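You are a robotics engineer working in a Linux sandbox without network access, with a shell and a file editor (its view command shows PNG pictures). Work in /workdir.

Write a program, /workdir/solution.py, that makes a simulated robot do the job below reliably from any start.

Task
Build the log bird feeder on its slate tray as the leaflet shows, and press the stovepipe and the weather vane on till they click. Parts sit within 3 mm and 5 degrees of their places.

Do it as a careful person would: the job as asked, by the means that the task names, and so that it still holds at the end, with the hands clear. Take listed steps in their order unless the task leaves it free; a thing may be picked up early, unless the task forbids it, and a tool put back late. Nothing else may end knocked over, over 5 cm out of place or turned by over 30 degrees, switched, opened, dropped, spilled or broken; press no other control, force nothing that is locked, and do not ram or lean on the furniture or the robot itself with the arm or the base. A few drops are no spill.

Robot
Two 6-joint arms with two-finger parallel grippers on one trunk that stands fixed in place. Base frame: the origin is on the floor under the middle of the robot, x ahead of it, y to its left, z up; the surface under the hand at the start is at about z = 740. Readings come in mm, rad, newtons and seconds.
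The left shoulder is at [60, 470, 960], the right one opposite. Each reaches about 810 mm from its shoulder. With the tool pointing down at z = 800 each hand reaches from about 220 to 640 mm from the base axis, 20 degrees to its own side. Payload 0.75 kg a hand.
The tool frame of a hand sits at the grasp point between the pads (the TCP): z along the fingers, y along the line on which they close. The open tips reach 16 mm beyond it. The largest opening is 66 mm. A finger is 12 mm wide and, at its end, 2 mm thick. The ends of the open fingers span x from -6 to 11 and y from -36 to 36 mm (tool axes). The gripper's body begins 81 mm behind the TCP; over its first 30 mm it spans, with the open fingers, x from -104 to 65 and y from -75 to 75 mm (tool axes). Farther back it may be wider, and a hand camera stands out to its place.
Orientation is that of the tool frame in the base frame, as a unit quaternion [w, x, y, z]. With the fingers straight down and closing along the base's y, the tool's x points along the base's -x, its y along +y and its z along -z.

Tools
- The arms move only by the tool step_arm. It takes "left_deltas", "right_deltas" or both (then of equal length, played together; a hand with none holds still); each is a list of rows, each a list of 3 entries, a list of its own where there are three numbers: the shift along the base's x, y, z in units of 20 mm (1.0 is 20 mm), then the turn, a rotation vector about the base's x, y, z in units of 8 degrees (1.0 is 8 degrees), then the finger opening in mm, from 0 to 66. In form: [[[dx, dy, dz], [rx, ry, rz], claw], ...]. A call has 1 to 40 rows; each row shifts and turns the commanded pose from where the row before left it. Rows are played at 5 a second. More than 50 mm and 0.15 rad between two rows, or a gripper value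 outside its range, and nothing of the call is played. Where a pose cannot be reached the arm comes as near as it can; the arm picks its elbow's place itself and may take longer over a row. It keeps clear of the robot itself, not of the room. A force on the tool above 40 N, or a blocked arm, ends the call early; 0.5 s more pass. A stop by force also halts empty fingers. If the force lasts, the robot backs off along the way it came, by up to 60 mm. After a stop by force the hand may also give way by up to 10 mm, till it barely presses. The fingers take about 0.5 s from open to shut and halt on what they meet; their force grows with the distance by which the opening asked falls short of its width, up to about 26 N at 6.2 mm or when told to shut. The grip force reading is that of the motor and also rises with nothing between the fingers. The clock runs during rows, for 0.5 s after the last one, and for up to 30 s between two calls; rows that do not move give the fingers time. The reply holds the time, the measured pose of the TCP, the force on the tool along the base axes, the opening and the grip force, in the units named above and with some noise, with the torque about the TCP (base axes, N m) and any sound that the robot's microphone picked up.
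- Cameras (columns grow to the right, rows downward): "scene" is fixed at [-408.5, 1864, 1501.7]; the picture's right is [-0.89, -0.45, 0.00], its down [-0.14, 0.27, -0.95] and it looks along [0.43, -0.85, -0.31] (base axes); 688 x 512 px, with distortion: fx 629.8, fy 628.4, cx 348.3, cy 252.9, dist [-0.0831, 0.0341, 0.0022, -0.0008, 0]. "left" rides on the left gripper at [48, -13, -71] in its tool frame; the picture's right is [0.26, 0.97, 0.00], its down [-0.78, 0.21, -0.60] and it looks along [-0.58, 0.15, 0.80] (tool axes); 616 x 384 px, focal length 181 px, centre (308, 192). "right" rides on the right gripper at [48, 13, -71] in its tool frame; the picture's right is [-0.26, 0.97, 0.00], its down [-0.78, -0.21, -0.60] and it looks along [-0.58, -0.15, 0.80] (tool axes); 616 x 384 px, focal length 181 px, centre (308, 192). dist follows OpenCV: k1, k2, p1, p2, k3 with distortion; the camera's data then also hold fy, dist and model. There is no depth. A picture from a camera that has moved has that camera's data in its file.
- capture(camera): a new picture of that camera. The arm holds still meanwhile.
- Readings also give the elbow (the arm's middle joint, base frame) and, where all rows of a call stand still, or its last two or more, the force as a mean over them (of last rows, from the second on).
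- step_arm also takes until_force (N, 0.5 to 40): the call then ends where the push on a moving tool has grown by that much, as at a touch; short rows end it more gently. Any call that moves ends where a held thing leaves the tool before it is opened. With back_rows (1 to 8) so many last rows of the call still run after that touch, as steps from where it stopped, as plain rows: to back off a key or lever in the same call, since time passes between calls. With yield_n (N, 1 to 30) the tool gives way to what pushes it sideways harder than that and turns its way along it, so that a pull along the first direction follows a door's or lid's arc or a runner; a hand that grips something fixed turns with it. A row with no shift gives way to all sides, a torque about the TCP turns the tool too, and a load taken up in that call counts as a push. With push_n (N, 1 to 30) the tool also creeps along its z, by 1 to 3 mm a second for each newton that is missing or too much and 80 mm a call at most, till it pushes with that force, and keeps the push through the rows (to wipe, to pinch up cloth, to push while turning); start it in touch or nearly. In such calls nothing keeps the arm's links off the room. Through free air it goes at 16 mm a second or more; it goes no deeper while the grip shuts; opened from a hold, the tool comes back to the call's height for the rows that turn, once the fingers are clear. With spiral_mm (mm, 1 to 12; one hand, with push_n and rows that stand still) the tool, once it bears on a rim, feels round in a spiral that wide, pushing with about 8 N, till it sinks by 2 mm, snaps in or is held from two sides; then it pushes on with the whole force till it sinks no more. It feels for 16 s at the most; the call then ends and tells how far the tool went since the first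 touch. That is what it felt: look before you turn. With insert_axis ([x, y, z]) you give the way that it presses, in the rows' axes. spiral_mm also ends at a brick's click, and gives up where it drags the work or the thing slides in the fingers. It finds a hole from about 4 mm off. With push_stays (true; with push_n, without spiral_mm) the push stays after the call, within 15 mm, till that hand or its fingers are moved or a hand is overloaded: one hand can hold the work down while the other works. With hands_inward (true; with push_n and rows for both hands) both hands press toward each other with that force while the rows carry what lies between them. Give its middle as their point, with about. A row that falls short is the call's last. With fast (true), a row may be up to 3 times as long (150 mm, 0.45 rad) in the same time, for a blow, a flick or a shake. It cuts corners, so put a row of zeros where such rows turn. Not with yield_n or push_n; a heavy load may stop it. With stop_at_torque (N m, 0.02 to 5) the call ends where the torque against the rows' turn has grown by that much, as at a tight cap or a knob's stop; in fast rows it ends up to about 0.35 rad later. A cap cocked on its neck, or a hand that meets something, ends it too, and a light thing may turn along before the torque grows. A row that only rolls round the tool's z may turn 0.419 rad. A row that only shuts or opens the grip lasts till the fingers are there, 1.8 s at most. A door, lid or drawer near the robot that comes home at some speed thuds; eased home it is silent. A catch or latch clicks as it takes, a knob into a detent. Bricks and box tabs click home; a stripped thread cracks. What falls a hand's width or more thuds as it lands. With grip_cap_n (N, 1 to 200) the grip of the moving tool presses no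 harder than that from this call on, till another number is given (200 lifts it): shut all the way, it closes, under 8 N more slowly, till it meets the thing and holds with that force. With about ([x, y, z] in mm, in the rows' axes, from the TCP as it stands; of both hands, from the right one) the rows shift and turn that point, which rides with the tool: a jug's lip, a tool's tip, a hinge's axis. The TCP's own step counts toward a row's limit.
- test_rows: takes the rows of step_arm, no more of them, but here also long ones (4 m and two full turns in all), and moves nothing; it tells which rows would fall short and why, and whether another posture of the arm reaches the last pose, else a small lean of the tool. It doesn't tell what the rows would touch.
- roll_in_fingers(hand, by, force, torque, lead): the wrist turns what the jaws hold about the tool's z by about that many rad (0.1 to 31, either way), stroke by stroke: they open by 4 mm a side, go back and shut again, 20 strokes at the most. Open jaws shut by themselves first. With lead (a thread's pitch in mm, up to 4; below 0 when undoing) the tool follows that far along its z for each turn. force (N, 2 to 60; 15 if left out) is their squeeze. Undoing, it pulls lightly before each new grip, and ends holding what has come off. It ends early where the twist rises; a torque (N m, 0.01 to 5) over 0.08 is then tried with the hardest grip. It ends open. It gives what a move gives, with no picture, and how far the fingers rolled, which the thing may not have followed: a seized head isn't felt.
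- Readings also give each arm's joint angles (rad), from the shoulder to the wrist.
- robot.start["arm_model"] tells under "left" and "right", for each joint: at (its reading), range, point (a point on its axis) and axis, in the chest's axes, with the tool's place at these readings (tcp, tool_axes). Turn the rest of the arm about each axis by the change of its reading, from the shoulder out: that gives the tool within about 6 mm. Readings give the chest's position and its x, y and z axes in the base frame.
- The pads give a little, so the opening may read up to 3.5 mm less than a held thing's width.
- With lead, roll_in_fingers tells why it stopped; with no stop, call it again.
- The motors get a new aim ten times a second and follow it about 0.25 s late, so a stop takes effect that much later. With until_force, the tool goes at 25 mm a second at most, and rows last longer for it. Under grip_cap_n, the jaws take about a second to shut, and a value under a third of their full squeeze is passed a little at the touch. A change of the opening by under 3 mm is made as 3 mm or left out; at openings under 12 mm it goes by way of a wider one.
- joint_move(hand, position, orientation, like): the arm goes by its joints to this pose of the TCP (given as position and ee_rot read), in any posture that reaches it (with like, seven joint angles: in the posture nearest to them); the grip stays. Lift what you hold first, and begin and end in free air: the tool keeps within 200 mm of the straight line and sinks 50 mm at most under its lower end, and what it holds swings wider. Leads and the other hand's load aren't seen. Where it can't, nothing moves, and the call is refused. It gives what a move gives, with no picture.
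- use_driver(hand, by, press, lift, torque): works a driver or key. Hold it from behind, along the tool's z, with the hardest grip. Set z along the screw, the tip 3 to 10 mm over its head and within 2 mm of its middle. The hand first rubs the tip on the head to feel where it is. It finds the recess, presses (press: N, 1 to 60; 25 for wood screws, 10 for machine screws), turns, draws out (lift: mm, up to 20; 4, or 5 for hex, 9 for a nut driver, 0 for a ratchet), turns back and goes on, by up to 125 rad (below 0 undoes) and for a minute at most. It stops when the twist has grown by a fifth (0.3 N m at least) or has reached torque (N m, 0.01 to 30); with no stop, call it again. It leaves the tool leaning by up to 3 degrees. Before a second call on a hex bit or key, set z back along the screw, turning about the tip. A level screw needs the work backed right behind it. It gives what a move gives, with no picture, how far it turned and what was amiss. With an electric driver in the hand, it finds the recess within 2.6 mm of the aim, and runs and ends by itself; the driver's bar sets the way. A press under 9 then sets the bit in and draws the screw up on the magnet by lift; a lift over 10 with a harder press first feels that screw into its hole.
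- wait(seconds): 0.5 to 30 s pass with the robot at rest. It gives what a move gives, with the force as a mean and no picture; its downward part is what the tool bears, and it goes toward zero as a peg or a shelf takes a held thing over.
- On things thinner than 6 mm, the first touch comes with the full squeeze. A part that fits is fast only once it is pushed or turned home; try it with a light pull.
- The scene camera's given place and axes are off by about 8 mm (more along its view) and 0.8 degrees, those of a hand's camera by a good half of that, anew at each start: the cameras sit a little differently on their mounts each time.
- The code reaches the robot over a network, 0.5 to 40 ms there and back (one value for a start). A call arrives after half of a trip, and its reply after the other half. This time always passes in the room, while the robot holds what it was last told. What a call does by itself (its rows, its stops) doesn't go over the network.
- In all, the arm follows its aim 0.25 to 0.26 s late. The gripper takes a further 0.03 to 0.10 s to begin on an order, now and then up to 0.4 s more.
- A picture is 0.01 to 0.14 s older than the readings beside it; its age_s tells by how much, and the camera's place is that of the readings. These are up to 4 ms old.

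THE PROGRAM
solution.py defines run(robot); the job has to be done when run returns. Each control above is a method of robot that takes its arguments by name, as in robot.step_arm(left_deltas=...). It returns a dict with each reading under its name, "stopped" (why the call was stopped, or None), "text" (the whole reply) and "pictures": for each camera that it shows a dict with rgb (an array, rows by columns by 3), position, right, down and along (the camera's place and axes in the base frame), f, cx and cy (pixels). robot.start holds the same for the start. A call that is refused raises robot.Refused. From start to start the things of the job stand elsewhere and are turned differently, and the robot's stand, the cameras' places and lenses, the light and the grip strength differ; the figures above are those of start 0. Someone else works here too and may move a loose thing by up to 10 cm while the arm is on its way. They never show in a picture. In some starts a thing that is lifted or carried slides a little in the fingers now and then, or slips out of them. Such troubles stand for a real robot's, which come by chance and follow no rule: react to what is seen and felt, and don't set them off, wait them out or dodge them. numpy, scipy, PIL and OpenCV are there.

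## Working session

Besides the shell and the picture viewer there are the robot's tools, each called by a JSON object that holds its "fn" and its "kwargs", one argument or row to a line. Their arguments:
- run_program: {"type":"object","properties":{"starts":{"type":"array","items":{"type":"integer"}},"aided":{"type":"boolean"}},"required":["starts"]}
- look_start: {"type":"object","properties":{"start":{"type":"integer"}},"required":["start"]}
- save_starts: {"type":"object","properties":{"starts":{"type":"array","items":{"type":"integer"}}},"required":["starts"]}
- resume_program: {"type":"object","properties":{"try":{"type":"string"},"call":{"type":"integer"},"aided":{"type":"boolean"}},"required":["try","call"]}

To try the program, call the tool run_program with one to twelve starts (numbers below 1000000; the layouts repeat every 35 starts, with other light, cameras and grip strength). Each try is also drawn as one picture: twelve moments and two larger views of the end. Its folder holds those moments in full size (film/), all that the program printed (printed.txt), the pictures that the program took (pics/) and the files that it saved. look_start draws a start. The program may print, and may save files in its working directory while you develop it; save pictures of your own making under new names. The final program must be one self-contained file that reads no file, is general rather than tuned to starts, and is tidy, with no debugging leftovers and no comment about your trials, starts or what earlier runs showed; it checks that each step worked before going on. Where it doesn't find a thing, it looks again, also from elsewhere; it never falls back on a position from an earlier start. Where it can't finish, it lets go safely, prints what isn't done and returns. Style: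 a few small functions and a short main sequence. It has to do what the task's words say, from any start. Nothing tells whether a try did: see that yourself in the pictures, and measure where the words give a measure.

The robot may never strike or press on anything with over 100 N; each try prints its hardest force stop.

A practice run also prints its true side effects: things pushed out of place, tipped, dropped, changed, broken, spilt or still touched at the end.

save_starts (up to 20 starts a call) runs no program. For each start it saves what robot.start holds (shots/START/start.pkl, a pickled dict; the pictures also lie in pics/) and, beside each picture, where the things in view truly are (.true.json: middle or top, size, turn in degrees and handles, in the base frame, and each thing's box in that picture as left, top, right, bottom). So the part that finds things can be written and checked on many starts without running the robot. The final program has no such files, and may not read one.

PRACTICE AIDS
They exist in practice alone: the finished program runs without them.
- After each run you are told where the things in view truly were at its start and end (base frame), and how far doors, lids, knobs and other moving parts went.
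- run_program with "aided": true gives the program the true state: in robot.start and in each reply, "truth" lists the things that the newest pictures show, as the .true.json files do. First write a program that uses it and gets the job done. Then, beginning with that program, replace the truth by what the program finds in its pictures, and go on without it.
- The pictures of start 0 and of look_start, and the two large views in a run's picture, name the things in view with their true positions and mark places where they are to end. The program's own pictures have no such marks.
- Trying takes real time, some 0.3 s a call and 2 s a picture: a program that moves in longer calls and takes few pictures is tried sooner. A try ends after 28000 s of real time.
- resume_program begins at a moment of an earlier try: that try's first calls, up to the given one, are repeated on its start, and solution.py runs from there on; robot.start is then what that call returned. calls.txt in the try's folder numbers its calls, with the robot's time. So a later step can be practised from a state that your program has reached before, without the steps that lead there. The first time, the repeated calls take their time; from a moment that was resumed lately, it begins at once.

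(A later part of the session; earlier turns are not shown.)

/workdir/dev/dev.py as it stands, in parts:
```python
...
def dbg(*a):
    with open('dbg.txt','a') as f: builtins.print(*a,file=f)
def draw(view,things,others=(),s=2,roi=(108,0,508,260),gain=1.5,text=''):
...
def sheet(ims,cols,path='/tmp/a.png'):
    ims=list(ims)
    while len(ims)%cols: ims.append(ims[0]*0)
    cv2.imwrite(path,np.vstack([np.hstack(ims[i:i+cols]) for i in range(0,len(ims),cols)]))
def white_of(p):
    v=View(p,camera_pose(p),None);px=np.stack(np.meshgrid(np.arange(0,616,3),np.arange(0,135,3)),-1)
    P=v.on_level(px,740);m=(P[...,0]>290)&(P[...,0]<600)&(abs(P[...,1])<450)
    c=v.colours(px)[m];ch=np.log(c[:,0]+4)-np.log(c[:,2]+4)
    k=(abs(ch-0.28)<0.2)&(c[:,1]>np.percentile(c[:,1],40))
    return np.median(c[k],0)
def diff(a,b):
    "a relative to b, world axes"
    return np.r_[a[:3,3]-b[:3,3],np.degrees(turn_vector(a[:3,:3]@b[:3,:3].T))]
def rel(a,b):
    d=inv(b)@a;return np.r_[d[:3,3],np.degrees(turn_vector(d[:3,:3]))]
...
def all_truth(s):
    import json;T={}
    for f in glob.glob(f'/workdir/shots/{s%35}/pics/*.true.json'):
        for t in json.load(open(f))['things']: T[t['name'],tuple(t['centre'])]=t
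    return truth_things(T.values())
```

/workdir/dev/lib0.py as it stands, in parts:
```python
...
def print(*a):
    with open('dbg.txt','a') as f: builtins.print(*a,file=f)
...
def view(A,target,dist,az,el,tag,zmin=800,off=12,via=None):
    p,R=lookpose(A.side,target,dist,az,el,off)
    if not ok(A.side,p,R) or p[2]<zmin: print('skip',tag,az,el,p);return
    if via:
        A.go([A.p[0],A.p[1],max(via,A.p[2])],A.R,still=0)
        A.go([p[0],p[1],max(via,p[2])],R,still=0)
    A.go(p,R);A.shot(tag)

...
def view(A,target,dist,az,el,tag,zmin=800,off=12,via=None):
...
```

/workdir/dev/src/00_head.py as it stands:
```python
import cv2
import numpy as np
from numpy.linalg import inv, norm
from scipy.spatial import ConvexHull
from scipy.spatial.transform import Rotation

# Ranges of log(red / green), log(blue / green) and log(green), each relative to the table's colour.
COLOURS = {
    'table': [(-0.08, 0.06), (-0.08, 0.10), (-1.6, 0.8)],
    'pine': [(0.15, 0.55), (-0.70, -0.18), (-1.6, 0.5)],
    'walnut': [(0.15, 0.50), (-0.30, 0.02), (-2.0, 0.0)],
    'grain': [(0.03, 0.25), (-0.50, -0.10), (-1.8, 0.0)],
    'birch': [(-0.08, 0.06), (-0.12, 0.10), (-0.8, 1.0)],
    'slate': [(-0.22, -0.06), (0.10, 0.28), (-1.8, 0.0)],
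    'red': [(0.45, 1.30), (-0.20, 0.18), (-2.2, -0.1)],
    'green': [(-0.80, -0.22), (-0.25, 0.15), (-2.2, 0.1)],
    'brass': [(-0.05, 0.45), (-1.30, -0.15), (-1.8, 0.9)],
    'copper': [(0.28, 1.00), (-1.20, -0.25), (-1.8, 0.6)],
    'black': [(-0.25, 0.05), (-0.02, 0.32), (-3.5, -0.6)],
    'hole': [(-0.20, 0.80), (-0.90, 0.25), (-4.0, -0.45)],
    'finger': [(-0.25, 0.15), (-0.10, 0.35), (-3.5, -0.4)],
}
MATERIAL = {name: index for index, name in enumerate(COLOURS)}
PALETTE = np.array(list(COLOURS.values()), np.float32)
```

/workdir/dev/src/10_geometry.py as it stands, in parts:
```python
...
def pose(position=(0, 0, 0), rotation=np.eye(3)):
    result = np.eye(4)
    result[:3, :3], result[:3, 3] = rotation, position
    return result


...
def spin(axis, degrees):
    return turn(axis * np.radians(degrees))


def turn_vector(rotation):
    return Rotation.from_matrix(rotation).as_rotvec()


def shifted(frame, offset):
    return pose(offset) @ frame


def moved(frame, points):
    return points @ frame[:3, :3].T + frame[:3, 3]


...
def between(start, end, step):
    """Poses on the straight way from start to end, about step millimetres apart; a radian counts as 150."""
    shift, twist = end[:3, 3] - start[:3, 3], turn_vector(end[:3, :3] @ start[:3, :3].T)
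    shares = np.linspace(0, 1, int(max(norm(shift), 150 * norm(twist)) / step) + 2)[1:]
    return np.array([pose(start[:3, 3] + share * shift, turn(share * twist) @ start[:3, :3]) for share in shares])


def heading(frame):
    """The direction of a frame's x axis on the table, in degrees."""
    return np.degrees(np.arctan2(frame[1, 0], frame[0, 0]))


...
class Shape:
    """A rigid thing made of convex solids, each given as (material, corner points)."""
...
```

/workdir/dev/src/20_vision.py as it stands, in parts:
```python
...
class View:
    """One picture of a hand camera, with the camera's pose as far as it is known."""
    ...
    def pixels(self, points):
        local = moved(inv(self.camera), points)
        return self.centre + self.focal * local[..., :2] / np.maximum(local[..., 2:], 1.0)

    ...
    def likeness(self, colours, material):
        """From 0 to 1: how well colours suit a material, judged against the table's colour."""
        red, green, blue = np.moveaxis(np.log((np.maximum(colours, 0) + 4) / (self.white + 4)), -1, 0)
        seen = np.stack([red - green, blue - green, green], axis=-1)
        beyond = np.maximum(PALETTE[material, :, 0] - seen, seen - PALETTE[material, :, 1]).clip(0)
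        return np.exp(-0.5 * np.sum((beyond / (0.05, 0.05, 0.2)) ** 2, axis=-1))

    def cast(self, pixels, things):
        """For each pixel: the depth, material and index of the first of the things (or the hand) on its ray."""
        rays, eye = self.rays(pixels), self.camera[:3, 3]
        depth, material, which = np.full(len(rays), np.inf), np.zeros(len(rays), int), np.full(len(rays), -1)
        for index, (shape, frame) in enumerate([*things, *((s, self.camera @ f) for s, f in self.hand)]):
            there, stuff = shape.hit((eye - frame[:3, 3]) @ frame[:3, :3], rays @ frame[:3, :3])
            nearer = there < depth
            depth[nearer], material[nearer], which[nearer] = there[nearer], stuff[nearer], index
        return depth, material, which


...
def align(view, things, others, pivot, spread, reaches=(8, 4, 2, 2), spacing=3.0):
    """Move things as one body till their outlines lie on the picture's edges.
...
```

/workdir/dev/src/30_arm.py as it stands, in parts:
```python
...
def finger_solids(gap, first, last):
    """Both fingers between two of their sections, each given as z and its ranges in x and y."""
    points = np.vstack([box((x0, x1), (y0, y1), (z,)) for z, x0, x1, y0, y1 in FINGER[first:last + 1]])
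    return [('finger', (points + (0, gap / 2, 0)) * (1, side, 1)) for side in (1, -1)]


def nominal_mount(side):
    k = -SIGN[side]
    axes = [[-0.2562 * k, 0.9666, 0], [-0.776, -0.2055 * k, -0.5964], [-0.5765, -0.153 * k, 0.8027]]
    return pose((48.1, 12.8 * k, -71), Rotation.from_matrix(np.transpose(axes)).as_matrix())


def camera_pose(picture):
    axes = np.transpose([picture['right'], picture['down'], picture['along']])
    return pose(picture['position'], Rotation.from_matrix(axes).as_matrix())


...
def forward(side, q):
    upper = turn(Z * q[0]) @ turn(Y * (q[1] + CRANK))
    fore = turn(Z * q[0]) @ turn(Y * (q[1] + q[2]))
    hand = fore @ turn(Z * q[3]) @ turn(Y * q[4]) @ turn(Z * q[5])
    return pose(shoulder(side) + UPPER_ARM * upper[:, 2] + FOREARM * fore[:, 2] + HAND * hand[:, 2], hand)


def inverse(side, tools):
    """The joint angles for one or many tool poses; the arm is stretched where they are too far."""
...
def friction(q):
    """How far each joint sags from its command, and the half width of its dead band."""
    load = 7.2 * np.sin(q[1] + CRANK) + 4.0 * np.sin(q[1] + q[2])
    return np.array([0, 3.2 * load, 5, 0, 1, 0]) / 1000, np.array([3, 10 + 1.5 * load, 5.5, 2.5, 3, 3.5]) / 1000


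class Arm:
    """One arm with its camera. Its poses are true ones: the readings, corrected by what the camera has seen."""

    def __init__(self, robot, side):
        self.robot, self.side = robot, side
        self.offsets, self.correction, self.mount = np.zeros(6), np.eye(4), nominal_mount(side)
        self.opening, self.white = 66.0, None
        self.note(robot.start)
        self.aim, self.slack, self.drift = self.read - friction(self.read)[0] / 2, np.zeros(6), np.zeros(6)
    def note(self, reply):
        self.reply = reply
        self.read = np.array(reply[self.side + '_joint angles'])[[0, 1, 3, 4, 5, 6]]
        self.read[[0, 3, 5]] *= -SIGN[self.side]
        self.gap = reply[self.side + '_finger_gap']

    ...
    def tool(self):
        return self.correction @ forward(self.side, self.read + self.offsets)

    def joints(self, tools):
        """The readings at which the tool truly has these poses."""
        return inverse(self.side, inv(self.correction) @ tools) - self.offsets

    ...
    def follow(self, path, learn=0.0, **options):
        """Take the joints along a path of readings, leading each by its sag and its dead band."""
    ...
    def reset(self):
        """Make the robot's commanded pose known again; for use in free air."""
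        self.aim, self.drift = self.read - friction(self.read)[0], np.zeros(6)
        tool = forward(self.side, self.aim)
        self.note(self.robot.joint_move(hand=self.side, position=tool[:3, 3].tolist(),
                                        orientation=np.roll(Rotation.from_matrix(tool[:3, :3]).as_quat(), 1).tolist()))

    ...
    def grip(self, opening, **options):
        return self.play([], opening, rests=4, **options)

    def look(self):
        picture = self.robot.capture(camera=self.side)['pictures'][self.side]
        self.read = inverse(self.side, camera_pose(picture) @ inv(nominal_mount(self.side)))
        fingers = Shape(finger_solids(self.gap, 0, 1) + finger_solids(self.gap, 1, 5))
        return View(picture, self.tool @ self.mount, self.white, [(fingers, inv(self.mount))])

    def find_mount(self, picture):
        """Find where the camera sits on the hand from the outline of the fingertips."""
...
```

```bash
cd /workdir; cat > solution.py <<'EOF'
import sys; sys.path.insert(0,'/workdir/dev')
from dev import *
def grasp(s,pitch,roll,flip=0,depth=7):
    R=spin(Z,flip)@spin(X,roll)@spin(Y,pitch)@DOWNWARD
    return pose(np.array([s,0,0])+spin(Z,flip)@spin(X,roll)@(-Z*depth)-R@[4,0,16],R)
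def run(robot):
    A=Arm(robot,'left');A.white=white_of(robot.start['pictures']['left']);dbg(A.find_mount(robot.start['pictures']['left']));A.reset()
    A.offsets=np.radians([-0.28,0.36,-0.49,1.38,0.56,-1.6]);ims=[]
    T=all_truth(0);things=[(SHAPES[n],f) for n,f in T];TR=pose([505,0,754]);tray=(SHAPES['tray'],TR)
    i=[k for k,(n,f) in enumerate(T) if abs(f[0,3]-319)<2 and abs(f[1,3]-80)<2][0];sh,F=things.pop(i)
    if F[1,0]<0: F=F@pose(rotation=spin(Z,180))
    def go(kind,*g,**kw):
        st=getattr(A,kind)(*g,**kw)
        if st: dbg('stopped',st)
    G=grasp(0,35,0,depth=8);go('swing',shifted(F@G@pose((0,0,-50)),(0,0,15)),opening=40,rests=2)
    v=A.look();m,f=align(v,[(sh,F)],things,F,(5,5,2,.5,.5,3),(12,8,4,2,2));F=m@F
    go('glide',F@G,rests=2);A.grip(0);H=inv(G);go('glide',shifted(A.tool,(0,0,140)))
    P=TR@pose([0,45,93.3+6],spin(Z,180));dbg(np.degrees(A.joints(P@G)))
    go('swing',shifted(P,(0,0,25))@G,rests=2)
    def holes(): return moved(inv(P)@A.tool@H,np.array([[35,0,0],[-35,0,0]]))-[[35,0,0],[-35,0,0]]
    def see(wide=False,pic=False):
        nonlocal H
        v=A.look();W=A.tool@H;m,f=align(v,[(sh,W)],things+[tray],W,(3,3,3,4,4,3),(8,4,2,2) if wide else (4,2,2));H=inv(A.tool)@m@W
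        m2,f2=align(v,[tray],things+[(sh,m@W)],A.tool,(3,3,3,.5,.5,.5),(12,8,4,2,2) if wide else (4,2,2));A.correction=inv(m2)@A.correction;v.camera=A.tool@A.mount
        dbg('      see',round(f,2),round(f2,2),'holes',holes().ravel(),'H',rel(H,inv(G)),'corr',diff(A.tool,m2@A.tool)[:3])
        if pic: ims.append(draw(v,[(sh,A.tool@H),tray],things,s=1.25))
    see(True,True)
    for method in 'BA':
      for n,off in enumerate([(0,0),(2,0),(0,2),(-3,0),(0,-3),(2.5,2.5)]):
        dbg('trial',method,off)
        go('glide',P@pose((*off,5))@inv(H),step=6,rests=2);see()
        if method=='A':
            down=-(forward('left',A.read)[:3,:3]@A.tool[:3,:3].T)[:,2]
            r=robot.step_arm(left_deltas=[[[0,0,0],[0,0,0],0]]*3,push_n=6,spiral_mm=5,insert_axis=down.tolist());A.note(r);dbg(r['text'] if n<1 else [k for k in r if not k.startswith(('left','right','chest'))],r['stopped'],r['time']);see(True,n<2)
            A.aim=A.read-friction(A.read)[0]+A.slack*friction(A.read)[1]
        else:
            lead=np.array([*off,-7.])
            for k in range(14):
                go('glide',P@pose(lead)@inv(H),step=3) if k==0 else A.follow([A.joints(P@pose(lead)@inv(H))])
                h=holes();dbg('     ',k,lead,h.ravel(),A.reply['left_force'])
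                if h[:,2].max()<-4.5: break
                lead[:2]-=0.8*h[:,:2].mean(0);lead[2]=max(lead[2]-1.5,-12)
            see(pic=n<2)
        go('glide',P@pose((0,0,25))@inv(H),step=8,rests=2)
        if method=='A': A.reset()
        see(True)
    sheet(ims,3,'a.png')
EOF
```

```text
(no output)
```

{"fn": "run_program", "kwargs": {
  "starts": [0]
}}

```text
start 0: the program ran to its end; ended at 167 s after 96 calls; force stops 0; side effects: feeder log11 is still touched; picture: runs/015_start0/film.png
truly, at the start (base frame, mm): birch perch middle [348.0, -11.0, 746.0], turned -175.0 degrees; birch perch middle [645.0, -123.0, 746.0], turned -91.0 degrees; long log middle [316.0, 353.0, 752.0], turned -72.0 degrees; long log middle [388.0, 350.0, 752.0], turned -94.0 degrees; short log middle [340.0, 234.0, 752.0], turned 178.0 degrees; short log middle [319.0, 80.0, 752.0], turned 108.0 degrees; long log middle [437.0, 363.0, 752.0], turned -95.0 degrees; long log middle [491.0, 365.0, 752.0], turned -92.0 degrees; short log middle [436.0, 204.0, 752.0], turned -90.0 degrees; short log middle [518.0, 217.0, 752.0], turned -47.0 degrees; long log middle [562.0, 489.0, 752.0], turned -159.0 degrees; long log middle [657.0, 404.0, 752.0], turned -3.0 degrees; short log middle [647.0, 322.0, 752.0], turned -179.0 degrees; short log middle [634.0, 120.0, 752.0], turned 101.0 degrees; red gable middle [504.0, -202.0, 789.0], turned -83.0 degrees; green gable middle [593.0, -194.0, 789.0], turned -91.0 degrees
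truly, at the end (base frame, mm): birch perch middle [348.0, -11.0, 746.0], turned -175.0 degrees; birch perch middle [645.0, -123.0, 746.0], turned -91.0 degrees; long log middle [316.0, 353.0, 752.0], turned -72.0 degrees; long log middle [388.0, 350.0, 752.0], turned -94.0 degrees; short log middle [340.0, 234.0, 752.0], turned 178.0 degrees; short log middle [486.0, 53.0, 879.0], turned -176.0 degrees; long log middle [437.0, 363.0, 752.0], turned -95.0 degrees; long log middle [491.0, 365.0, 752.0], turned -92.0 degrees; short log middle [436.0, 204.0, 752.0], turned -90.0 degrees; short log middle [518.0, 217.0, 752.0], turned -47.0 degrees; long log middle [562.0, 489.0, 752.0], turned -159.0 degrees; long log middle [657.0, 404.0, 752.0], turned -3.0 degrees; short log middle [647.0, 322.0, 752.0], turned -179.0 degrees; short log middle [634.0, 120.0, 752.0], turned 101.0 degrees; red gable middle [504.0, -202.0, 789.0], turned -83.0 degrees; green gable middle [593.0, -194.0, 789.0], turned -91.0 degrees
```

```bash
cd /workdir; cat runs/015_start0/dbg.txt | cut -c1-200
```

```text
True
[-52.92  44.12  68.04  34.69  50.7  109.5 ]
      see 0.99 0.81 holes [ 2.24  3.06 23.79  2.24  2.78 24.09] H [-0.2   0.18  0.18  0.13  0.09  0.42] corr [-0.91 -2.33  0.4 ]
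trial B (0, 0)
      see 0.97 0.83 holes [0.77 1.21 5.6  0.77 0.97 6.06] H [-0.1   0.18  0.17  0.09  0.3   0.44] corr [-0.39 -0.09  0.14]
      0 [ 0.  0. -7.] [ 0.46  0.68 -5.52  0.46  0.71 -5.26] [-1.3, 0.6, 3.5]
      see 0.98 0.87 holes [ 1.44  1.26 -5.67  1.44  1.07 -5.25] H [-0.15  0.19  0.2  -0.2   0.2   0.44] corr [-0.47  0.34 -0.13]
      see 1.0 0.81 holes [ 1.06  0.74 24.57  1.06  0.71 24.48] H [-0.19  0.18  0.18  0.08  0.16  0.49] corr [ 0.93 -0.92 -0.46]
trial B (2, 0)
      see 0.97 0.89 holes [4.   0.79 4.34 4.   0.49 4.68] H [-0.12  0.16  0.18  0.25  0.31  0.5 ] corr [-0.34  0.13  0.42]
      0 [ 2.  0. -7.] [ 0.97  0.8  -4.06  0.97  0.95 -3.73] [-8.3, 9.4, 3.9]
      1 [ 1.22 -0.7  -8.5 ] [ 1.25  0.58 -8.26  1.26  0.95 -8.02] [5.0, -7.1, 4.5]
      see 0.98 0.88 holes [ 1.6   1.12 -7.9   1.61  1.24 -7.39] H [-0.1   0.18  0.27  0.03  0.59  0.48] corr [0.05 0.02 0.08]
      see 0.99 0.86 holes [ 0.6   0.84 24.37  0.6   0.96 24.18] H [-0.16  0.17  0.26  0.17  0.54  0.51] corr [ 0.94 -0.59 -0.45]
trial B (0, 2)
      see 0.99 0.87 holes [2.46 3.24 5.54 2.46 3.06 5.94] H [-0.07  0.16  0.24  0.43  0.71  0.52] corr [-0.28  0.14  0.37]
      0 [ 0.  2. -7.] [ 0.51  1.39 -7.56  0.51  1.35 -7.69] [-1.1, 0.2, 2.6]
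      see 0.99 0.87 holes [ 1.25  2.54 -7.92  1.25  2.4  -7.94] H [-0.07  0.17  0.25  0.19  0.76  0.53] corr [-0.09 -0.03  0.05]
      see 0.97 0.83 holes [ 2.07 -0.08 24.42  2.07 -0.11 23.91] H [-0.13  0.16  0.25  0.42  0.63  0.5 ] corr [ 0.27  0.03 -0.71]
trial B (-3, 0)
      see 0.97 0.86 holes [-0.84 -0.91  4.01 -0.84 -1.43  3.8 ] H [-0.11  0.17  0.25  0.22  0.69  0.52] corr [-0.54  0.18  0.38]
      0 [-3.  0. -7.] [-4.07 -0.62 -0.19 -4.06 -1.02  0.42] [-5.3, 5.6, 9.2]
      1 [ 0.25  0.65 -8.5 ] [-4.01  0.4  -0.52 -4.    0.31  0.71] [5.0, -6.5, 13.3]
      2 [  3.46   0.37 -10.  ] [-3.85 -0.03 -1.24 -3.83 -0.17  0.38] [10.6, -10.6, 12.3]
      3 [  6.53   0.45 -11.5 ] [-4.03 -0.47 -1.33 -4.   -0.51  0.72] [15.1, -12.7, 11.4]
      4 [  9.75   0.85 -12.  ] [ 2.99 -0.94 -6.61  3.   -1.24 -5.7 ] [11.9, -8.8, 6.7]
      see 0.97 0.87 holes [ 2.12  1.29 -4.92  2.12  1.49 -4.64] H [-0.31  0.17  0.68  0.3   0.03  0.56] corr [ 1.29 -0.73  0.12]
      see 0.99 0.89 holes [ 0.24  1.47 24.95  0.24  2.05 24.87] H [-0.43  0.14  0.67  0.66 -0.12  0.61] corr [ 1.89 -1.38 -0.24]
trial B (0, -3)
      see 1.0 0.88 holes [ 0.75 -2.83  4.4   0.75 -2.91  3.98] H [-0.47  0.15  0.71  0.17 -0.22  0.63] corr [ 0.23 -0.    0.39]
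      0 [ 0. -3. -7.] [-1.94 -2.87 -0.29 -1.94 -2.95  0.02] [1.2, -4.3, 10.7]
      1 [ 1.55 -0.67 -8.5 ] [-1.66 -1.26  0.51 -1.65 -1.37  1.43] [-0.5, 3.5, 9.8]
      2 [  2.87   0.38 -10.  ] [-1.28 -1.18 -0.25 -1.27 -1.53  0.9 ] [2.1, 1.4, 10.7]
      3 [  3.9    1.46 -11.5 ] [ 1.06  1.43 -5.32  1.07  1.3  -4.41] [-2.0, 6.1, 2.8]
      4 [  3.04   0.37 -12.  ] [ 0.94  1.71 -7.51  0.95  1.94 -6.68] [-2.2, 5.1, 2.8]
      see 1.0 0.89 holes [ 1.52  1.16 -7.35  1.53  1.97 -7.9 ] H [-0.62  0.16  0.85  0.7  -1.34  0.1 ] corr [ 0.13  0.51 -0.13]
      see 0.99 0.85 holes [ 1.2   0.44 24.2   1.2   0.58 24.56] H [-0.45  0.16  0.76  0.7  -1.03  0.22] corr [ 1.02 -0.89 -0.47]
trial B (2.5, 2.5)
      see 0.99 0.89 holes [4.2  3.62 5.22 4.2  3.44 5.22] H [-0.43  0.16  0.77  0.67 -0.97  0.22] corr [-0.14 -0.06  0.38]
      0 [ 2.5  2.5 -7. ] [ 0.8   1.33 -6.5   0.8   1.28 -5.96] [1.9, -3.2, 4.1]
      see 1.0 0.86 holes [ 1.92  2.37 -5.8   1.93  2.04 -5.03] H [-0.44  0.17  0.83  0.29 -0.85  0.27] corr [-0.43  0.04  0.04]
      see 0.99 0.85 holes [ 0.87 -0.18 25.36  0.87 -0.34 25.47] H [-0.44  0.16  0.78  0.69 -0.79  0.3 ] corr [ 0.67 -0.42  0.01]
trial A (0, 0)
      see 1.0 0.87 holes [ 0.1  -0.99  5.49  0.1  -1.34  5.4 ] H [-0.43  0.16  0.81  0.29 -0.79  0.31] corr [0.22 0.08 0.13]
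time: 83.0
left_position: [485.8, 52.1, 799.1]
left_ee_rot: [0.002, 0.954, 0.004, 0.299]
left_force: [4.0, -5.4, 5.5]
left_mean force: [3.62, -5.62, 5.93]
left_ft_torque: [0.25, 0.05, 0.23]
left_finger_gap: 22.6
left_finger_force: 25.8
left_joint angles: [0.93, 0.84, 0.0, 1.267, -0.71, 0.777, -1.751]
left_elbow: [217.3, 258.9, 1116.0]
right_position: [345.7, -73.5, 1001.3]
right_ee_rot: [-0.005, -0.001, 1.0, -0.007]
right_force: [-0.4, -0.7, 0.2]
right_mean force: [-0.06, -0.15, -0.01]
right_ft_torque: [0.03, 0.0, 0.01]
right_finger_gap: 66.1
right_finger_force: 0.1
right_joint angles: [0.946, 0.483, 0.0, 1.077, 0.0, 1.599, 0.944]
right_elbow: [171.9, -314.0, 1197.8]
left joints allow a turn about the tool's z of: [1.222, -4.712]
the left tool went since the first touch: [-2.3, -1.9, -55.0]
chest position: [-0.0, 0.0, 959.9]
chest axes: [[1.0, 0.0, 0.0], [0.0, 1.0, 0.0001], [0.0, -0.0001, 1.0]] None 83.0
      see 0.96 0.84 holes [  0.64  -0.51 -54.18   0.67  -0.37 -56.4 ] H [-0.53  0.14  0.85  0.08 -3.12  0.79] corr [-0.12  1.61 -0.61]
      see 0.98 0.86 holes [ 2.25  0.51 18.41  2.25  0.5  17.93] H [-0.52  0.13  0.73  0.52 -3.07  0.88] corr [ 2.83 -3.55 -0.39]
trial A (2, 0)
      see 1.0 0.85 holes [3.85 1.99 6.14 3.85 1.51 6.21] H [-0.59  0.13  0.78  0.51 -3.23  0.85] corr [-0.78 -1.02  0.4 ]
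['stopped', 'text', 'time', 'the left tool went since the first touch', 'pictures'] None 98.5
      see 0.95 0.86 holes [ -0.09  -0.63 -71.98   0.11  -0.19 -66.71] H [-0.77  0.06  1.47  0.12 -1.5   0.49] corr [-0.23  1.32  0.29]
      see 0.99 0.89 holes [ 3.39  2.45 21.25  3.4   3.31 22.22] H [-0.4   0.13  1.1   0.81 -0.68  0.73] corr [ 2.84 -3.11 -0.46]
trial A (0, 2)
      see 0.99 0.84 holes [1.47 3.06 4.47 1.47 2.7  4.15] H [-0.46  0.14  1.14  0.49 -0.79  0.73] corr [-0.35 -0.68  0.75]
['stopped', 'text', 'time', 'the left tool went since the first touch', 'pictures'] None 117.8
      see 0.96 0.83 holes [  0.61  -0.18 -67.36   0.62  -0.53 -67.87] H [-0.6   0.19  1.61 -0.45 -0.91  0.08] corr [ 0.06  1.43 -0.52]
      see 0.98 0.82 holes [ 3.8   1.14 19.31  3.81  1.73 19.85] H [-0.32  0.16  1.35  0.74 -0.13  0.35] corr [ 2.29 -3.11 -0.53]
trial A (-3, 0)
      see 0.98 0.86 holes [-1.93  1.08  4.18 -1.92  1.08  3.24] H [-0.58  0.18  1.49  0.02 -0.64  0.32] corr [ 0.09 -0.22  0.74]
['stopped', 'text', 'time', 'the left tool went since the first touch', 'stopped in row 3 (left hand)', 'pictures'] stopped in row 3 (left hand): it sank and bears again, or is held from two sides; th
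      see 0.95 0.89 holes [ 1.6   0.84 -6.29  1.6   0.75 -6.18] H [-0.71  0.21  2.7   0.07 -1.21  0.48] corr [-0.28 -0.6   0.2 ]
      see 0.99 0.8 holes [-0.25  1.54 36.87 -0.24  1.03 37.94] H [-0.58  0.18  2.63  0.4  -0.85  0.61] corr [ 1.04 -0.91 -0.47]
trial A (0, -3)
      see 0.97 0.89 holes [ 0.97 -1.79  6.14  0.97 -2.09  5.48] H [-0.79  0.2   2.74 -0.38 -1.27  0.57] corr [-0.28 -0.2   0.63]
['stopped', 'text', 'time', 'the left tool went since the first touch', 'stopped in row 3 (left hand)', 'pictures'] stopped in row 3 (left hand): it sank and bears again, or is held from two sides; th
      see 0.96 0.91 holes [  0.03  -2.51  -0.49   0.94   0.43 -11.34] H [ -1.21   0.13   2.98   0.78 -10.56  -0.21] corr [-0.61  0.25 -0.3 ]
      see 1.0 0.85 holes [-0.48  4.24 37.39 -0.48  5.11 37.49] H [ -1.3    0.11   3.05   1.58 -10.94  -0.03] corr [ 0.84 -0.32 -0.61]
trial A (2.5, 2.5)
      see 0.98 0.89 holes [4.13 2.58 4.3  4.13 2.36 3.74] H [ -1.39   0.09   3.18   1.62 -11.16  -0.01] corr [-0.36  0.3   0.36]
['stopped', 'text', 'time', 'the left tool went since the first touch', 'pictures'] None 162.8
      see 0.92 0.88 holes [  0.75   0.66 -73.27   0.77  -0.37 -74.5 ] H [ -1.88   0.06   3.64   0.66 -12.44  -0.32] corr [1.05 0.97 0.33]
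      see 0.95 0.91 holes [ 2.44  4.09 23.92  2.45  4.31 25.09] H [ -1.55   0.15   3.13   0.89 -11.58  -0.11] corr [ 0.96 -0.96 -0.66]
```

View /workdir/runs/015_start0/a.png

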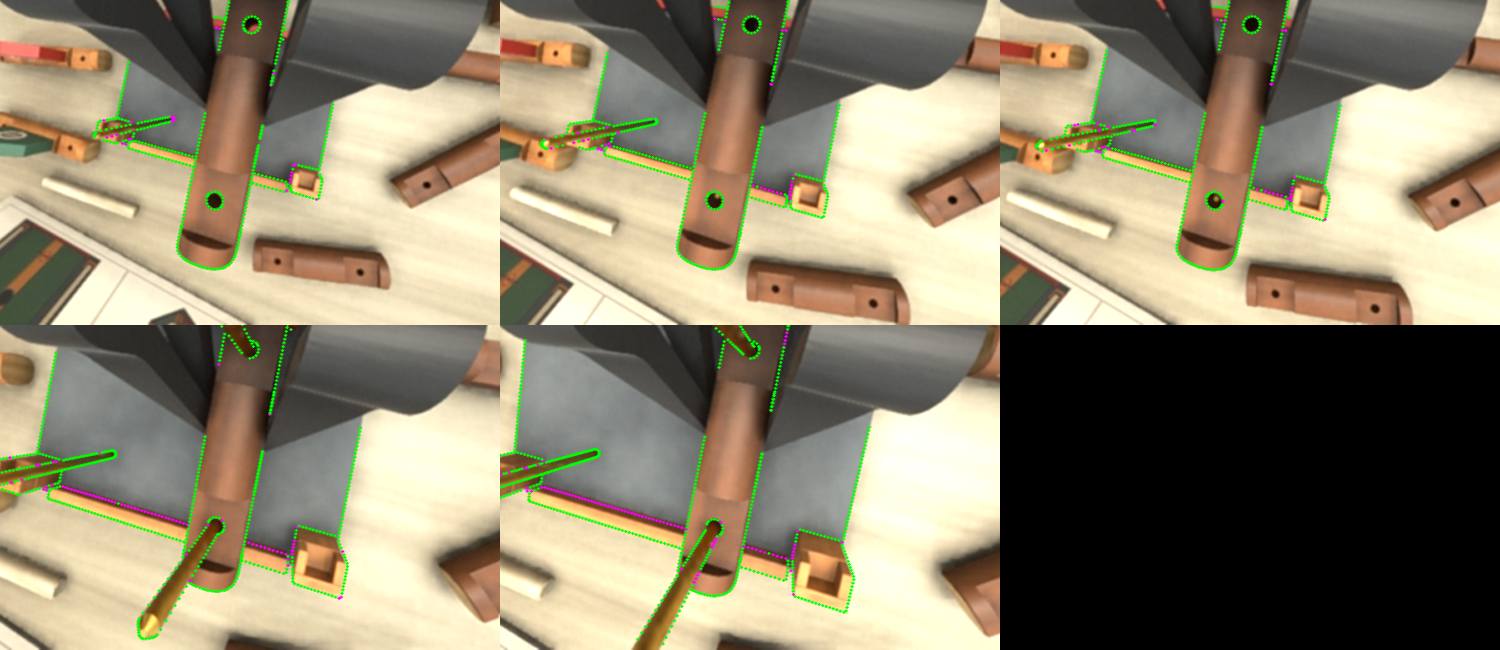

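```bash
cd /workdir; python - <<'EOF'
import re
p='dev/src/30_arm.py';s=open(p).read()
i=s.index('class Arm:')
s=s[:i]+'''class Setback(Exception):
    """A step went wrong; the job goes on from what is seen next."""


class Arm:
    """One arm with its camera. Its poses are true ones: those of the readings plus the joints' offsets."""

    def __init__(self, robot, side):
        self.robot, self.side = robot, side
        self.offsets, self.mount, self.opening, self.white = np.zeros(6), nominal_mount(side), 66.0, None
        self.note(robot.start)
        self.aim, self.slack, self.astray = self.read, np.zeros(6), True

    def note(self, reply):
        self.reply, self.gap = reply, reply[self.side + '_finger_gap']
        rotation = Rotation.from_quat(np.roll(reply[self.side + '_ee_rot'], -1)).as_matrix()
        self.read = inverse(self.side, pose(reply[self.side + '_position'], rotation))

    @property
    def tool(self):
        return forward(self.side, self.read + self.offsets)

    def joints(self, tools):
        """The readings at which the tool truly has these poses."""
        return inverse(self.side, tools) - self.offsets

    def play(self, aims, opening=None, rests=1, **options):
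        """Send joint aims as rows."""
        self.opening = self.opening if opening is None else opening
        aims = [self.aim, *aims]
        aims += aims[-1:] * rests
        rows = []
        for start, end in zip(aims, aims[1:]):
            first, last = forward(self.side, start), forward(self.side, end)
            count = int(max(norm(last[:3, 3] - first[:3, 3]) / 40, norm(turn_vector(last[:3, :3] @ first[:3, :3].T)) / 0.13)) + 1
            poses = [forward(self.side, q) for q in np.linspace(start, end, count + 1)]
            rows += [[((b[:3, 3] - a[:3, 3]) / 20).tolist(), (np.degrees(turn_vector(b[:3, :3] @ a[:3, :3].T)) / 8).tolist(),
                      float(self.opening)] for a, b in zip(poses, poses[1:])]
        for first in range(0, len(rows), 40):
            self.note(self.robot.step_arm(**{self.side + '_deltas': rows[first:first + 40]}, **options))
            if self.reply['stopped'] or any('out of reach' in key for key in self.reply):
                self.aim, self.astray = self.read - friction(self.read)[0], True
                raise Setback(self.reply['stopped'] or 'a pose was out of reach')
        self.aim = aims[-1]

    def follow(self, path, **options):
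        """Take the joints along a path of readings, leading each by its sag and its dead band."""
        aims, last = [], self.read.copy()
        for q in path:
            moving = abs(q - last) > 0.0015
            self.slack[moving], last[moving] = np.sign(q - last)[moving], q[moving]
            sag, band = friction(q)
            aims.append(q - sag + self.slack * band)
        self.play(aims, **options)

    def resync(self):
        """Make the robot's commanded pose known again; for use in free air."""
        self.aim, self.astray = self.read - friction(self.read)[0], False
        tool = forward(self.side, self.aim)
        self.note(self.robot.joint_move(hand=self.side, position=tool[:3, 3].tolist(),
                                        orientation=np.roll(Rotation.from_matrix(tool[:3, :3]).as_quat(), 1).tolist()))

    def swing(self, goal, **options):
        """Move nearly straight in joint space, without dipping under the lower end."""
        if self.astray:
            self.resync()
        start, end = self.read, self.joints(goal)
        count = int(max(norm(goal[:3, 3] - self.tool[:3, 3]) / 30, abs(end - start).max() / 0.13)) + 2
        tools = np.array([forward(self.side, q + self.offsets) for q in np.linspace(start, end, count)])
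        tools[:, 2, 3] = np.maximum(tools[:, 2, 3], np.linspace(tools[0, 2, 3], goal[2, 3], count))
        self.follow(self.joints(tools[1:]), **options)

    def glide(self, *goals, step=12, **options):
        """Move the tool in straight lines, by about step millimetres a row."""
        poses = [self.tool]
        for goal in goals:
            poses += list(between(poses[-1], goal, step))
        self.follow(self.joints(np.array(poses[1:])), **options)

    def grip(self, opening, **options):
        self.play([], opening, rests=4, **options)

    def look(self):
        picture = self.robot.capture(camera=self.side)['pictures'][self.side]
        self.read = inverse(self.side, camera_pose(picture) @ inv(nominal_mount(self.side)))
        fingers = Shape(finger_solids(self.gap, 0, 1) + finger_solids(self.gap, 1, 5))
        return View(picture, self.tool @ self.mount, self.white, [(fingers, inv(self.mount))])

    def find_mount(self, picture):
        """Find where the camera sits on the hand from the outline of the fingertips."""
        tips, roots = ([(Shape(finger_solids(self.gap, *span)), np.eye(4))] for span in ((0, 1), (1, 5)))
        best = 0.0
        for along in (0, -10, 10, 20):
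            camera = nominal_mount(self.side) @ pose((0, 0, along))
            motion, found = align(View(picture, camera, self.white), tips, roots, camera,
                                  (5, 5, 10, 0.15, 0.15, 0.3), (30, 16, 8, 4, 2), spacing=2)
            if found > best:
                best, self.mount = found, inv(motion) @ camera
        return best > 0.6
'''
open(p,'w').write(s)
EOF
cat > dev/src/25_search.py <<'EOF'
EOF
cat > /tmp/t.py <<'EOF'
import sys; sys.path.insert(0,'/workdir/dev')
from dev import *
for s in range(35):
    st=pickle.load(open(f'/workdir/shots/{s}/start.pkl','rb'))
    print(s,st['left_position'],st['left_ee_rot'],st['right_position'],st['right_ee_rot'],white_of(st['pictures']['left']),white_of(st['pictures']['right'])) if s%4==0 else 0
EOF
python /tmp/t.py; grep -n "arm_model" -r dev/*.py | head -2; python - <<'EOF'
import pickle
st=pickle.load(open('/workdir/shots/0/start.pkl','rb'))
m=st['arm_model']['left']
print({k:(v if k!='joints' else [j['range'] for j in v]) for k,v in m.items()} if isinstance(m,dict) else m)
EOF
```

```text
0 [304.1, 182.3, 1071.4] [-0.004, 0.0, 1.0, 0.005] [346.3, -73.1, 1001.0] [-0.004, -0.001, 1.0, -0.005] [141.17 131.52 108.23] [164.66 145.7  121.22]
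4 [278.4, 81.3, 1070.0] [-0.003, 0.001, 1.0, 0.005] [421.3, -281.7, 998.5] [-0.005, -0.001, 1.0, -0.004] [112.02 107.65  96.1 ] [146.05 131.53 115.67]
8 [375.8, 183.4, 995.1] [-0.004, 0.001, 1.0, 0.004] [275.8, -90.3, 1067.6] [-0.004, 0.0, 1.0, -0.006] [121.57 112.39  91.85] [141.8  130.71 105.26]
12 [342.7, 240.3, 992.5] [-0.004, 0.001, 1.0, 0.003] [346.8, -72.3, 1029.4] [-0.004, 0.0, 1.0, -0.005] [123.96 109.91  88.34] [137.49 130.2  111.85]
16 [334.9, 114.9, 992.8] [-0.004, 0.002, 1.0, 0.005] [333.9, -116.5, 987.8] [-0.004, 0.0, 1.0, -0.005] [90.09 82.51 69.13] [126.68 116.77 100.34]
20 [404.1, 287.3, 1008.7] [-0.004, 0.001, 1.0, 0.004] [286.8, -44.1, 1075.1] [-0.002, 0.0, 1.0, -0.006] [131.6  119.33 100.36] [162.31 147.32 126.04]
24 [348.2, 232.5, 1008.2] [-0.004, 0.0, 1.0, 0.004] [344.9, -79.0, 992.1] [-0.004, 0.0, 1.0, -0.006] [154.55 139.24 110.93] [158.75 143.05 117.86]
28 [393.3, 329.6, 1012.2] [-0.004, 0.001, 1.0, 0.002] [350.9, -47.6, 977.3] [-0.003, -0.001, 1.0, -0.004] [134.45 126.28 107.3 ] [141.03 129.71 105.21]
32 [351.9, 227.0, 1016.6] [-0.004, 0.001, 1.0, 0.003] [335.0, -114.0, 1000.9] [-0.004, 0.0, 1.0, -0.006] [140.47 127.76 102.11] [155.17 139.06 111.26]
{'at': [0.86708, 0.06842, 0.0, 1.44932, -0.00052, 1.63642, 0.86638], 'range': [[-3.05433, 3.05433], [-1.81514, 1.22173], [0.0, 0.0], [0.03491, 3.10669], [-3.05433, 3.05433], [-1.8326, 2.19911], [-3.05433, 3.05433]], 'point': [[60.0, 470.0, -48.0], [60.0, 470.0, 0.0], [60.0, 470.0, 0.0], [111.7, 409.1, 295.2], [240.9, 256.8, 305.9], [305.5, 180.7, 311.2], [304.8, 181.7, 206.4]], 'axis': [[0.0, 0.0, -1.0], [0.7624, 0.647, 0.0], [0.0, 0.0, 0.0], [0.7624, 0.647, 0.0], [-0.6461, 0.7614, -0.0532], [0.7624, 0.6471, 0.0006], [0.0075, -0.0098, 0.9999]], 'slides': [False, False, False, False, False, False, False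], 'tcp': [304.1, 182.6, 111.5], 'tool_axes': [[-1.0, -0.0002, 0.0067], [-0.0001, 1.0, 0.0098], [-0.0067, 0.0098, -0.9999]]}
```

```bash
cd /workdir; cat > dev/src/25_search.py <<'EOF'
# ---------------------------------------------------------------- searching

TABLE = 740.0


def resting(name, rotation=np.eye(3)):
    """The pose of a part that is turned like this and lies on the table with its first solid over the origin."""
    shape = SHAPES[name]
    x, y, _ = rotation @ shape.middles[0]
    return pose((-x, -y, TABLE - (shape.corners @ rotation[2]).min()), rotation)


def pattern(shape, rest):
    """Points on a resting shape seen from above and on a ring around it: places, materials and weights."""
    corners, eye = moved(rest, shape.corners), np.array([0.01, 0.02, 9000])
    grid = np.stack(np.meshgrid(*(np.arange(c.min() - 14, c.max() + 14) for c in corners.T[:2]), [TABLE]), axis=-1)[:, :, 0]
    rays = grid.reshape(-1, 3) - eye
    depth, material = (a.reshape(grid.shape[:2]) for a in shape.hit(moved(inv(rest), eye), rays @ rest[:3, :3]))
    covered = np.isfinite(depth)
    away, nearest = distance_transform_edt(~covered, return_indices=True)
    grid[..., 2], material = eye[2] + (TABLE - eye[2]) * depth[tuple(nearest)], material[tuple(nearest)]
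    main = np.isin(material, np.flatnonzero(np.bincount(material[covered]) > 0.08 * covered.sum()))
    groups = []
    for mask, sign in ((distance_transform_edt(covered) > 2.5, 1), ((away > 7) & (away < 11), -1)):
        chosen = np.random.default_rng(0).permutation(np.argwhere(mask & main))[:60].T
        weights = np.bincount(material[tuple(chosen)])[material[tuple(chosen)]] ** -0.5
        groups.append((grid[tuple(chosen)], material[tuple(chosen)], sign * weights / weights.sum()))
    return [np.concatenate(column) for column in zip(*groups)]


def guesses(view, name, rest, taken=(), reach=330):
    """Likely frames of a part in a picture, the best first, each with a score from 0 to 1."""
    shape, step = SHAPES[name], 4 if name not in ('tray', 'roof') else 8
    points, materials, weights = pattern(shape, rest)
    span = np.arange(-reach, reach, step)
    seeds = np.stack(np.meshgrid(span, span, [0]), axis=-1).reshape(-1, 3) + view.camera[:3, 3] * (1, 1, 0)
    seeds = seeds[view.evidence(seeds + moved(rest, shape.middles[0]), shape.materials[0]) > 0.4]
    for other, frame in taken:
        seeds = seeds[~np.isfinite(other.hit(moved(inv(frame), view.camera[:3, 3]), (
            seeds + moved(rest, shape.middles[0]) - view.camera[:3, 3]) @ frame[:3, :3])[0])]
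    if not len(seeds):
        return []
    yaws, scores = np.arange(0, 360, 10), []
    for yaw in yaws:
        seen = view.evidence(seeds[:, None] + points @ spin(Z, yaw).T, materials)
        shares = [(seen >= 0) @ part for part in (weights.clip(0), -weights.clip(None, 0))]
        inside, ring = (seen.clip(0) @ part for part in (weights.clip(0), -weights.clip(None, 0)))
        scores.append(inside / np.maximum(shares[0], 0.8) - ring / np.maximum(shares[1], 0.3))
    best, scores, result = np.argmax(scores, axis=0), np.max(scores, axis=0), []
    while scores.max() > 0.35 and len(result) < 10:
        index = scores.argmax()
        frame = pose(seeds[index], spin(Z, yaws[best[index]])) @ rest
        result.append((scores[index], frame))
        local = moved(inv(frame), seeds + moved(rest, shape.middles[0]))
        scores[np.all((local > shape.low - 8) & (local < shape.high + 8), axis=1)] = 0
    return result
EOF
python - <<'EOF'
p='/workdir/dev/src/20_vision.py';s=open(p).read()
s=s.replace('''    def cast(self, pixels, things):''','''    @cached_property
    def layers(self):
        """The likeness of every pixel to every material; -1 where the hand or the picture's rim is."""
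        height, width = self.rgb.shape[:2]
        layers = np.stack([self.likeness(self.rgb, material) for material in MATERIAL.values()]).astype(np.float32)
        coarse = np.stack(np.meshgrid(np.arange(2, width, 4), np.arange(2, height, 4)), axis=-1)
        hand = np.isfinite(self.cast(coarse.reshape(-1, 2), [])[0]).reshape(coarse.shape[:2]).astype(np.uint8)
        layers[:, cv2.resize(cv2.dilate(hand, np.ones((3, 3))), (width, height)) > 0] = -1
        layers[:, [0, -1]] = layers[:, :, [0, -1]] = -1
        return layers

    def evidence(self, points, materials):
        columns, rows = np.moveaxis((self.pixels(points) + 0.5).clip(0, np.array(self.rgb.shape[1::-1]) - 1).astype(int), -1, 0)
        return self.layers[materials, rows, columns]

    def cast(self, pixels, things):''')
open(p,'w').write(s)
p='/workdir/dev/src/00_head.py';s=open(p).read()
s=s.replace('import cv2\n','from functools import cached_property\n\nimport cv2\n').replace('from scipy.spatial import C','from scipy.ndimage import distance_transform_edt\nfrom scipy.optimize import least_squares\nfrom scipy.spatial import C')
open(p,'w').write(s)
EOF
cat > /tmp/t.py <<'EOF'
import sys; sys.path.insert(0,'/workdir/dev')
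from dev import *
class R: pass
ims=[]
for s in range(0,35,3):
    r=R();r.start=st=pickle.load(open(f'/workdir/shots/{s}/start.pkl','rb'))
    for side in ('left','right'):
        A=Arm(r,side);p=st['pictures'][side];A.white=white_of(p);A.find_mount(p)
        r.capture=lambda camera:st
        v=A.look();t=time.time();v.layers;t1=time.time()
        g=guesses(v,'tray',resting('tray'));t2=time.time()
        F=g[0][1]
        m,f=align(v,[(SHAPES['tray'],F)],[],F,(10,10,25,3,3,5),(16,12,8,4,2,2));t3=time.time()
        print(s,side,[(round(a,2),F[:2,3].round(),round(heading(F))) for a,F in g[:2]],round(f,2),rel(m@F,F),round(t1-t,2),round(t2-t1,2),round(t3-t2,2))
EOF
python /tmp/t.py
```

```text
0 left [(np.float64(0.53), array([129., 489.]), -120), (np.float64(0.44), array([489., -47.]), -20)] 0.0 [ 1.04  1.08 -3.93 -0.12 -0.   -0.55] 0.16 0.15 0.03
0 right [(np.float64(0.78), array([523.,  -9.]), -10)] 0.67 [-20.2    7.38   3.72   0.61   0.51   7.76] 0.1 0.09 0.03
3 left [(np.float64(0.48), array([409., -27.]), 160)] 0.07 [-0.95  1.85 12.92 -1.52  0.93  1.63] 0.12 0.08 0.04
3 right [(np.float64(0.6), array([453., -60.]), 50), (np.float64(0.46), array([ 141., -436.]), 10)] 0.08 [ 1.47  1.32 -2.67  0.19 -0.12 -0.13] 0.1 0.11 0.03
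6 left [(np.float64(0.67), array([449.,  59.]), 170), (np.float64(0.39), array([153., 443.]), -150)] 0.24 [-11.79  -0.09   5.88  -0.23  -0.77   9.04] 0.11 0.12 0.03
6 right [(np.float64(0.75), array([438.,  46.]), 180), (np.float64(0.42), array([ 150., -394.]), 20)] 0.5 [-10.68  -0.92  -0.43   1.23   0.52   3.41] 0.11 0.1 0.03
9 left [(np.float64(0.78), array([429., -79.]), 170), (np.float64(0.36), array([ 405., -191.]), 100)] 0.59 [-12.66   8.84  -2.61  -1.26  -1.97   7.86] 0.11 0.09 0.03
9 right [(np.float64(0.78), array([ 441., -128.]), -170)] 0.5 [-7.82 -5.87 -5.48  3.98 -1.15 -6.43] 0.11 0.13 0.03
12 left [(np.float64(0.42), array([158., 527.]), 20)] 0.02 [-0.18  1.22  9.57 -0.38 -0.13  0.27] 0.11 0.07 0.02
12 right [(np.float64(0.81), array([543., -16.]), -10), (np.float64(0.4), array([ 143., -392.]), 140)] 0.65 [-24.98   5.79  -0.64  -2.13  -3.39   9.71] 0.11 0.12 0.03
15 left [(np.float64(0.7), array([ 432., -198.]), 180), (np.float64(0.54), array([128., 410.]), 110)] 0.39 [-10.27 -20.42   8.06   2.57  -2.62  -1.31] 0.11 0.12 0.03
15 right [(np.float64(0.86), array([ 461., -168.]), 0)] 0.66 [-9.91 -2.79 -1.31 -2.16  1.32 -2.78] 0.11 0.11 0.03
18 left [(np.float64(0.81), array([454.,  -9.]), -160), (np.float64(0.39), array([438., 111.]), 60)] 0.22 [ 3.6  -3.83 -4.23  0.18 -2.46  1.66] 0.11 0.08 0.03
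18 right [(np.float64(0.68), array([436.,  29.]), -160), (np.float64(0.53), array([  84., -347.]), 90)] 0.08 [  2.39 -11.63 -21.82  -1.01  -0.69  -0.01] 0.11 0.13 0.03
21 left [(np.float64(0.49), array([145., 457.]), -150), (np.float64(0.41), array([457., 113.]), 80)] 0.01 [ 0.77  1.44 -0.17 -0.42  0.26  0.88] 0.11 0.13 0.03
21 right [(np.float64(0.39), array([510.,  -8.]), -100)] 0.07 [-1.64  0.03 -1.92 -0.06 -0.52  0.5 ] 0.11 0.08 0.03
24 left [(np.float64(0.76), array([438.,  44.]), 0)] 0.69 [-3.04  5.18  0.89 -0.43  3.22 -0.42] 0.12 0.1 0.04
24 right [(np.float64(0.56), array([507., -11.]), -90)] 0.1 [-11.05  -0.65   3.3   -0.28  -0.43   3.05] 0.11 0.09 0.03
27 left [(np.float64(0.68), array([491.,  28.]), 180), (np.float64(0.6), array([115., 420.]), -110)] 0.35 [-9.09 12.5   2.11 -0.96 -1.36  2.45] 0.11 0.14 0.03
27 right [(np.float64(0.49), array([532., -46.]), -110)] 0.06 [ 0.63  1.64  6.93  0.12  0.35 -0.26] 0.12 0.09 0.03
30 left [(np.float64(0.83), array([510., -19.]), -130), (np.float64(0.4), array([438.,  77.]), 90)] 0.34 [-10.42  -8.75   3.57   0.09  -2.68  -0.65] 0.11 0.1 0.04
30 right [(np.float64(0.71), array([433.,  24.]), 180), (np.float64(0.48), array([513., -16.]), -80)] 0.51 [-17.33   4.4   11.52  -3.01   0.28  -0.8 ] 0.12 0.14 0.04
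33 left [(np.float64(0.86), array([460.,   7.]), -150), (np.float64(0.41), array([404., -57.]), 80)] 0.18 [-12.22  -1.78   0.23  -1.01  -1.71   0.35] 0.11 0.12 0.03
33 right [(np.float64(0.69), array([441.,  52.]), -170), (np.float64(0.45), array([ 145., -396.]), 20)] 0.54 [-9.05 -3.    8.26 -0.23  1.19 -7.89] 0.12 0.11 0.03
```

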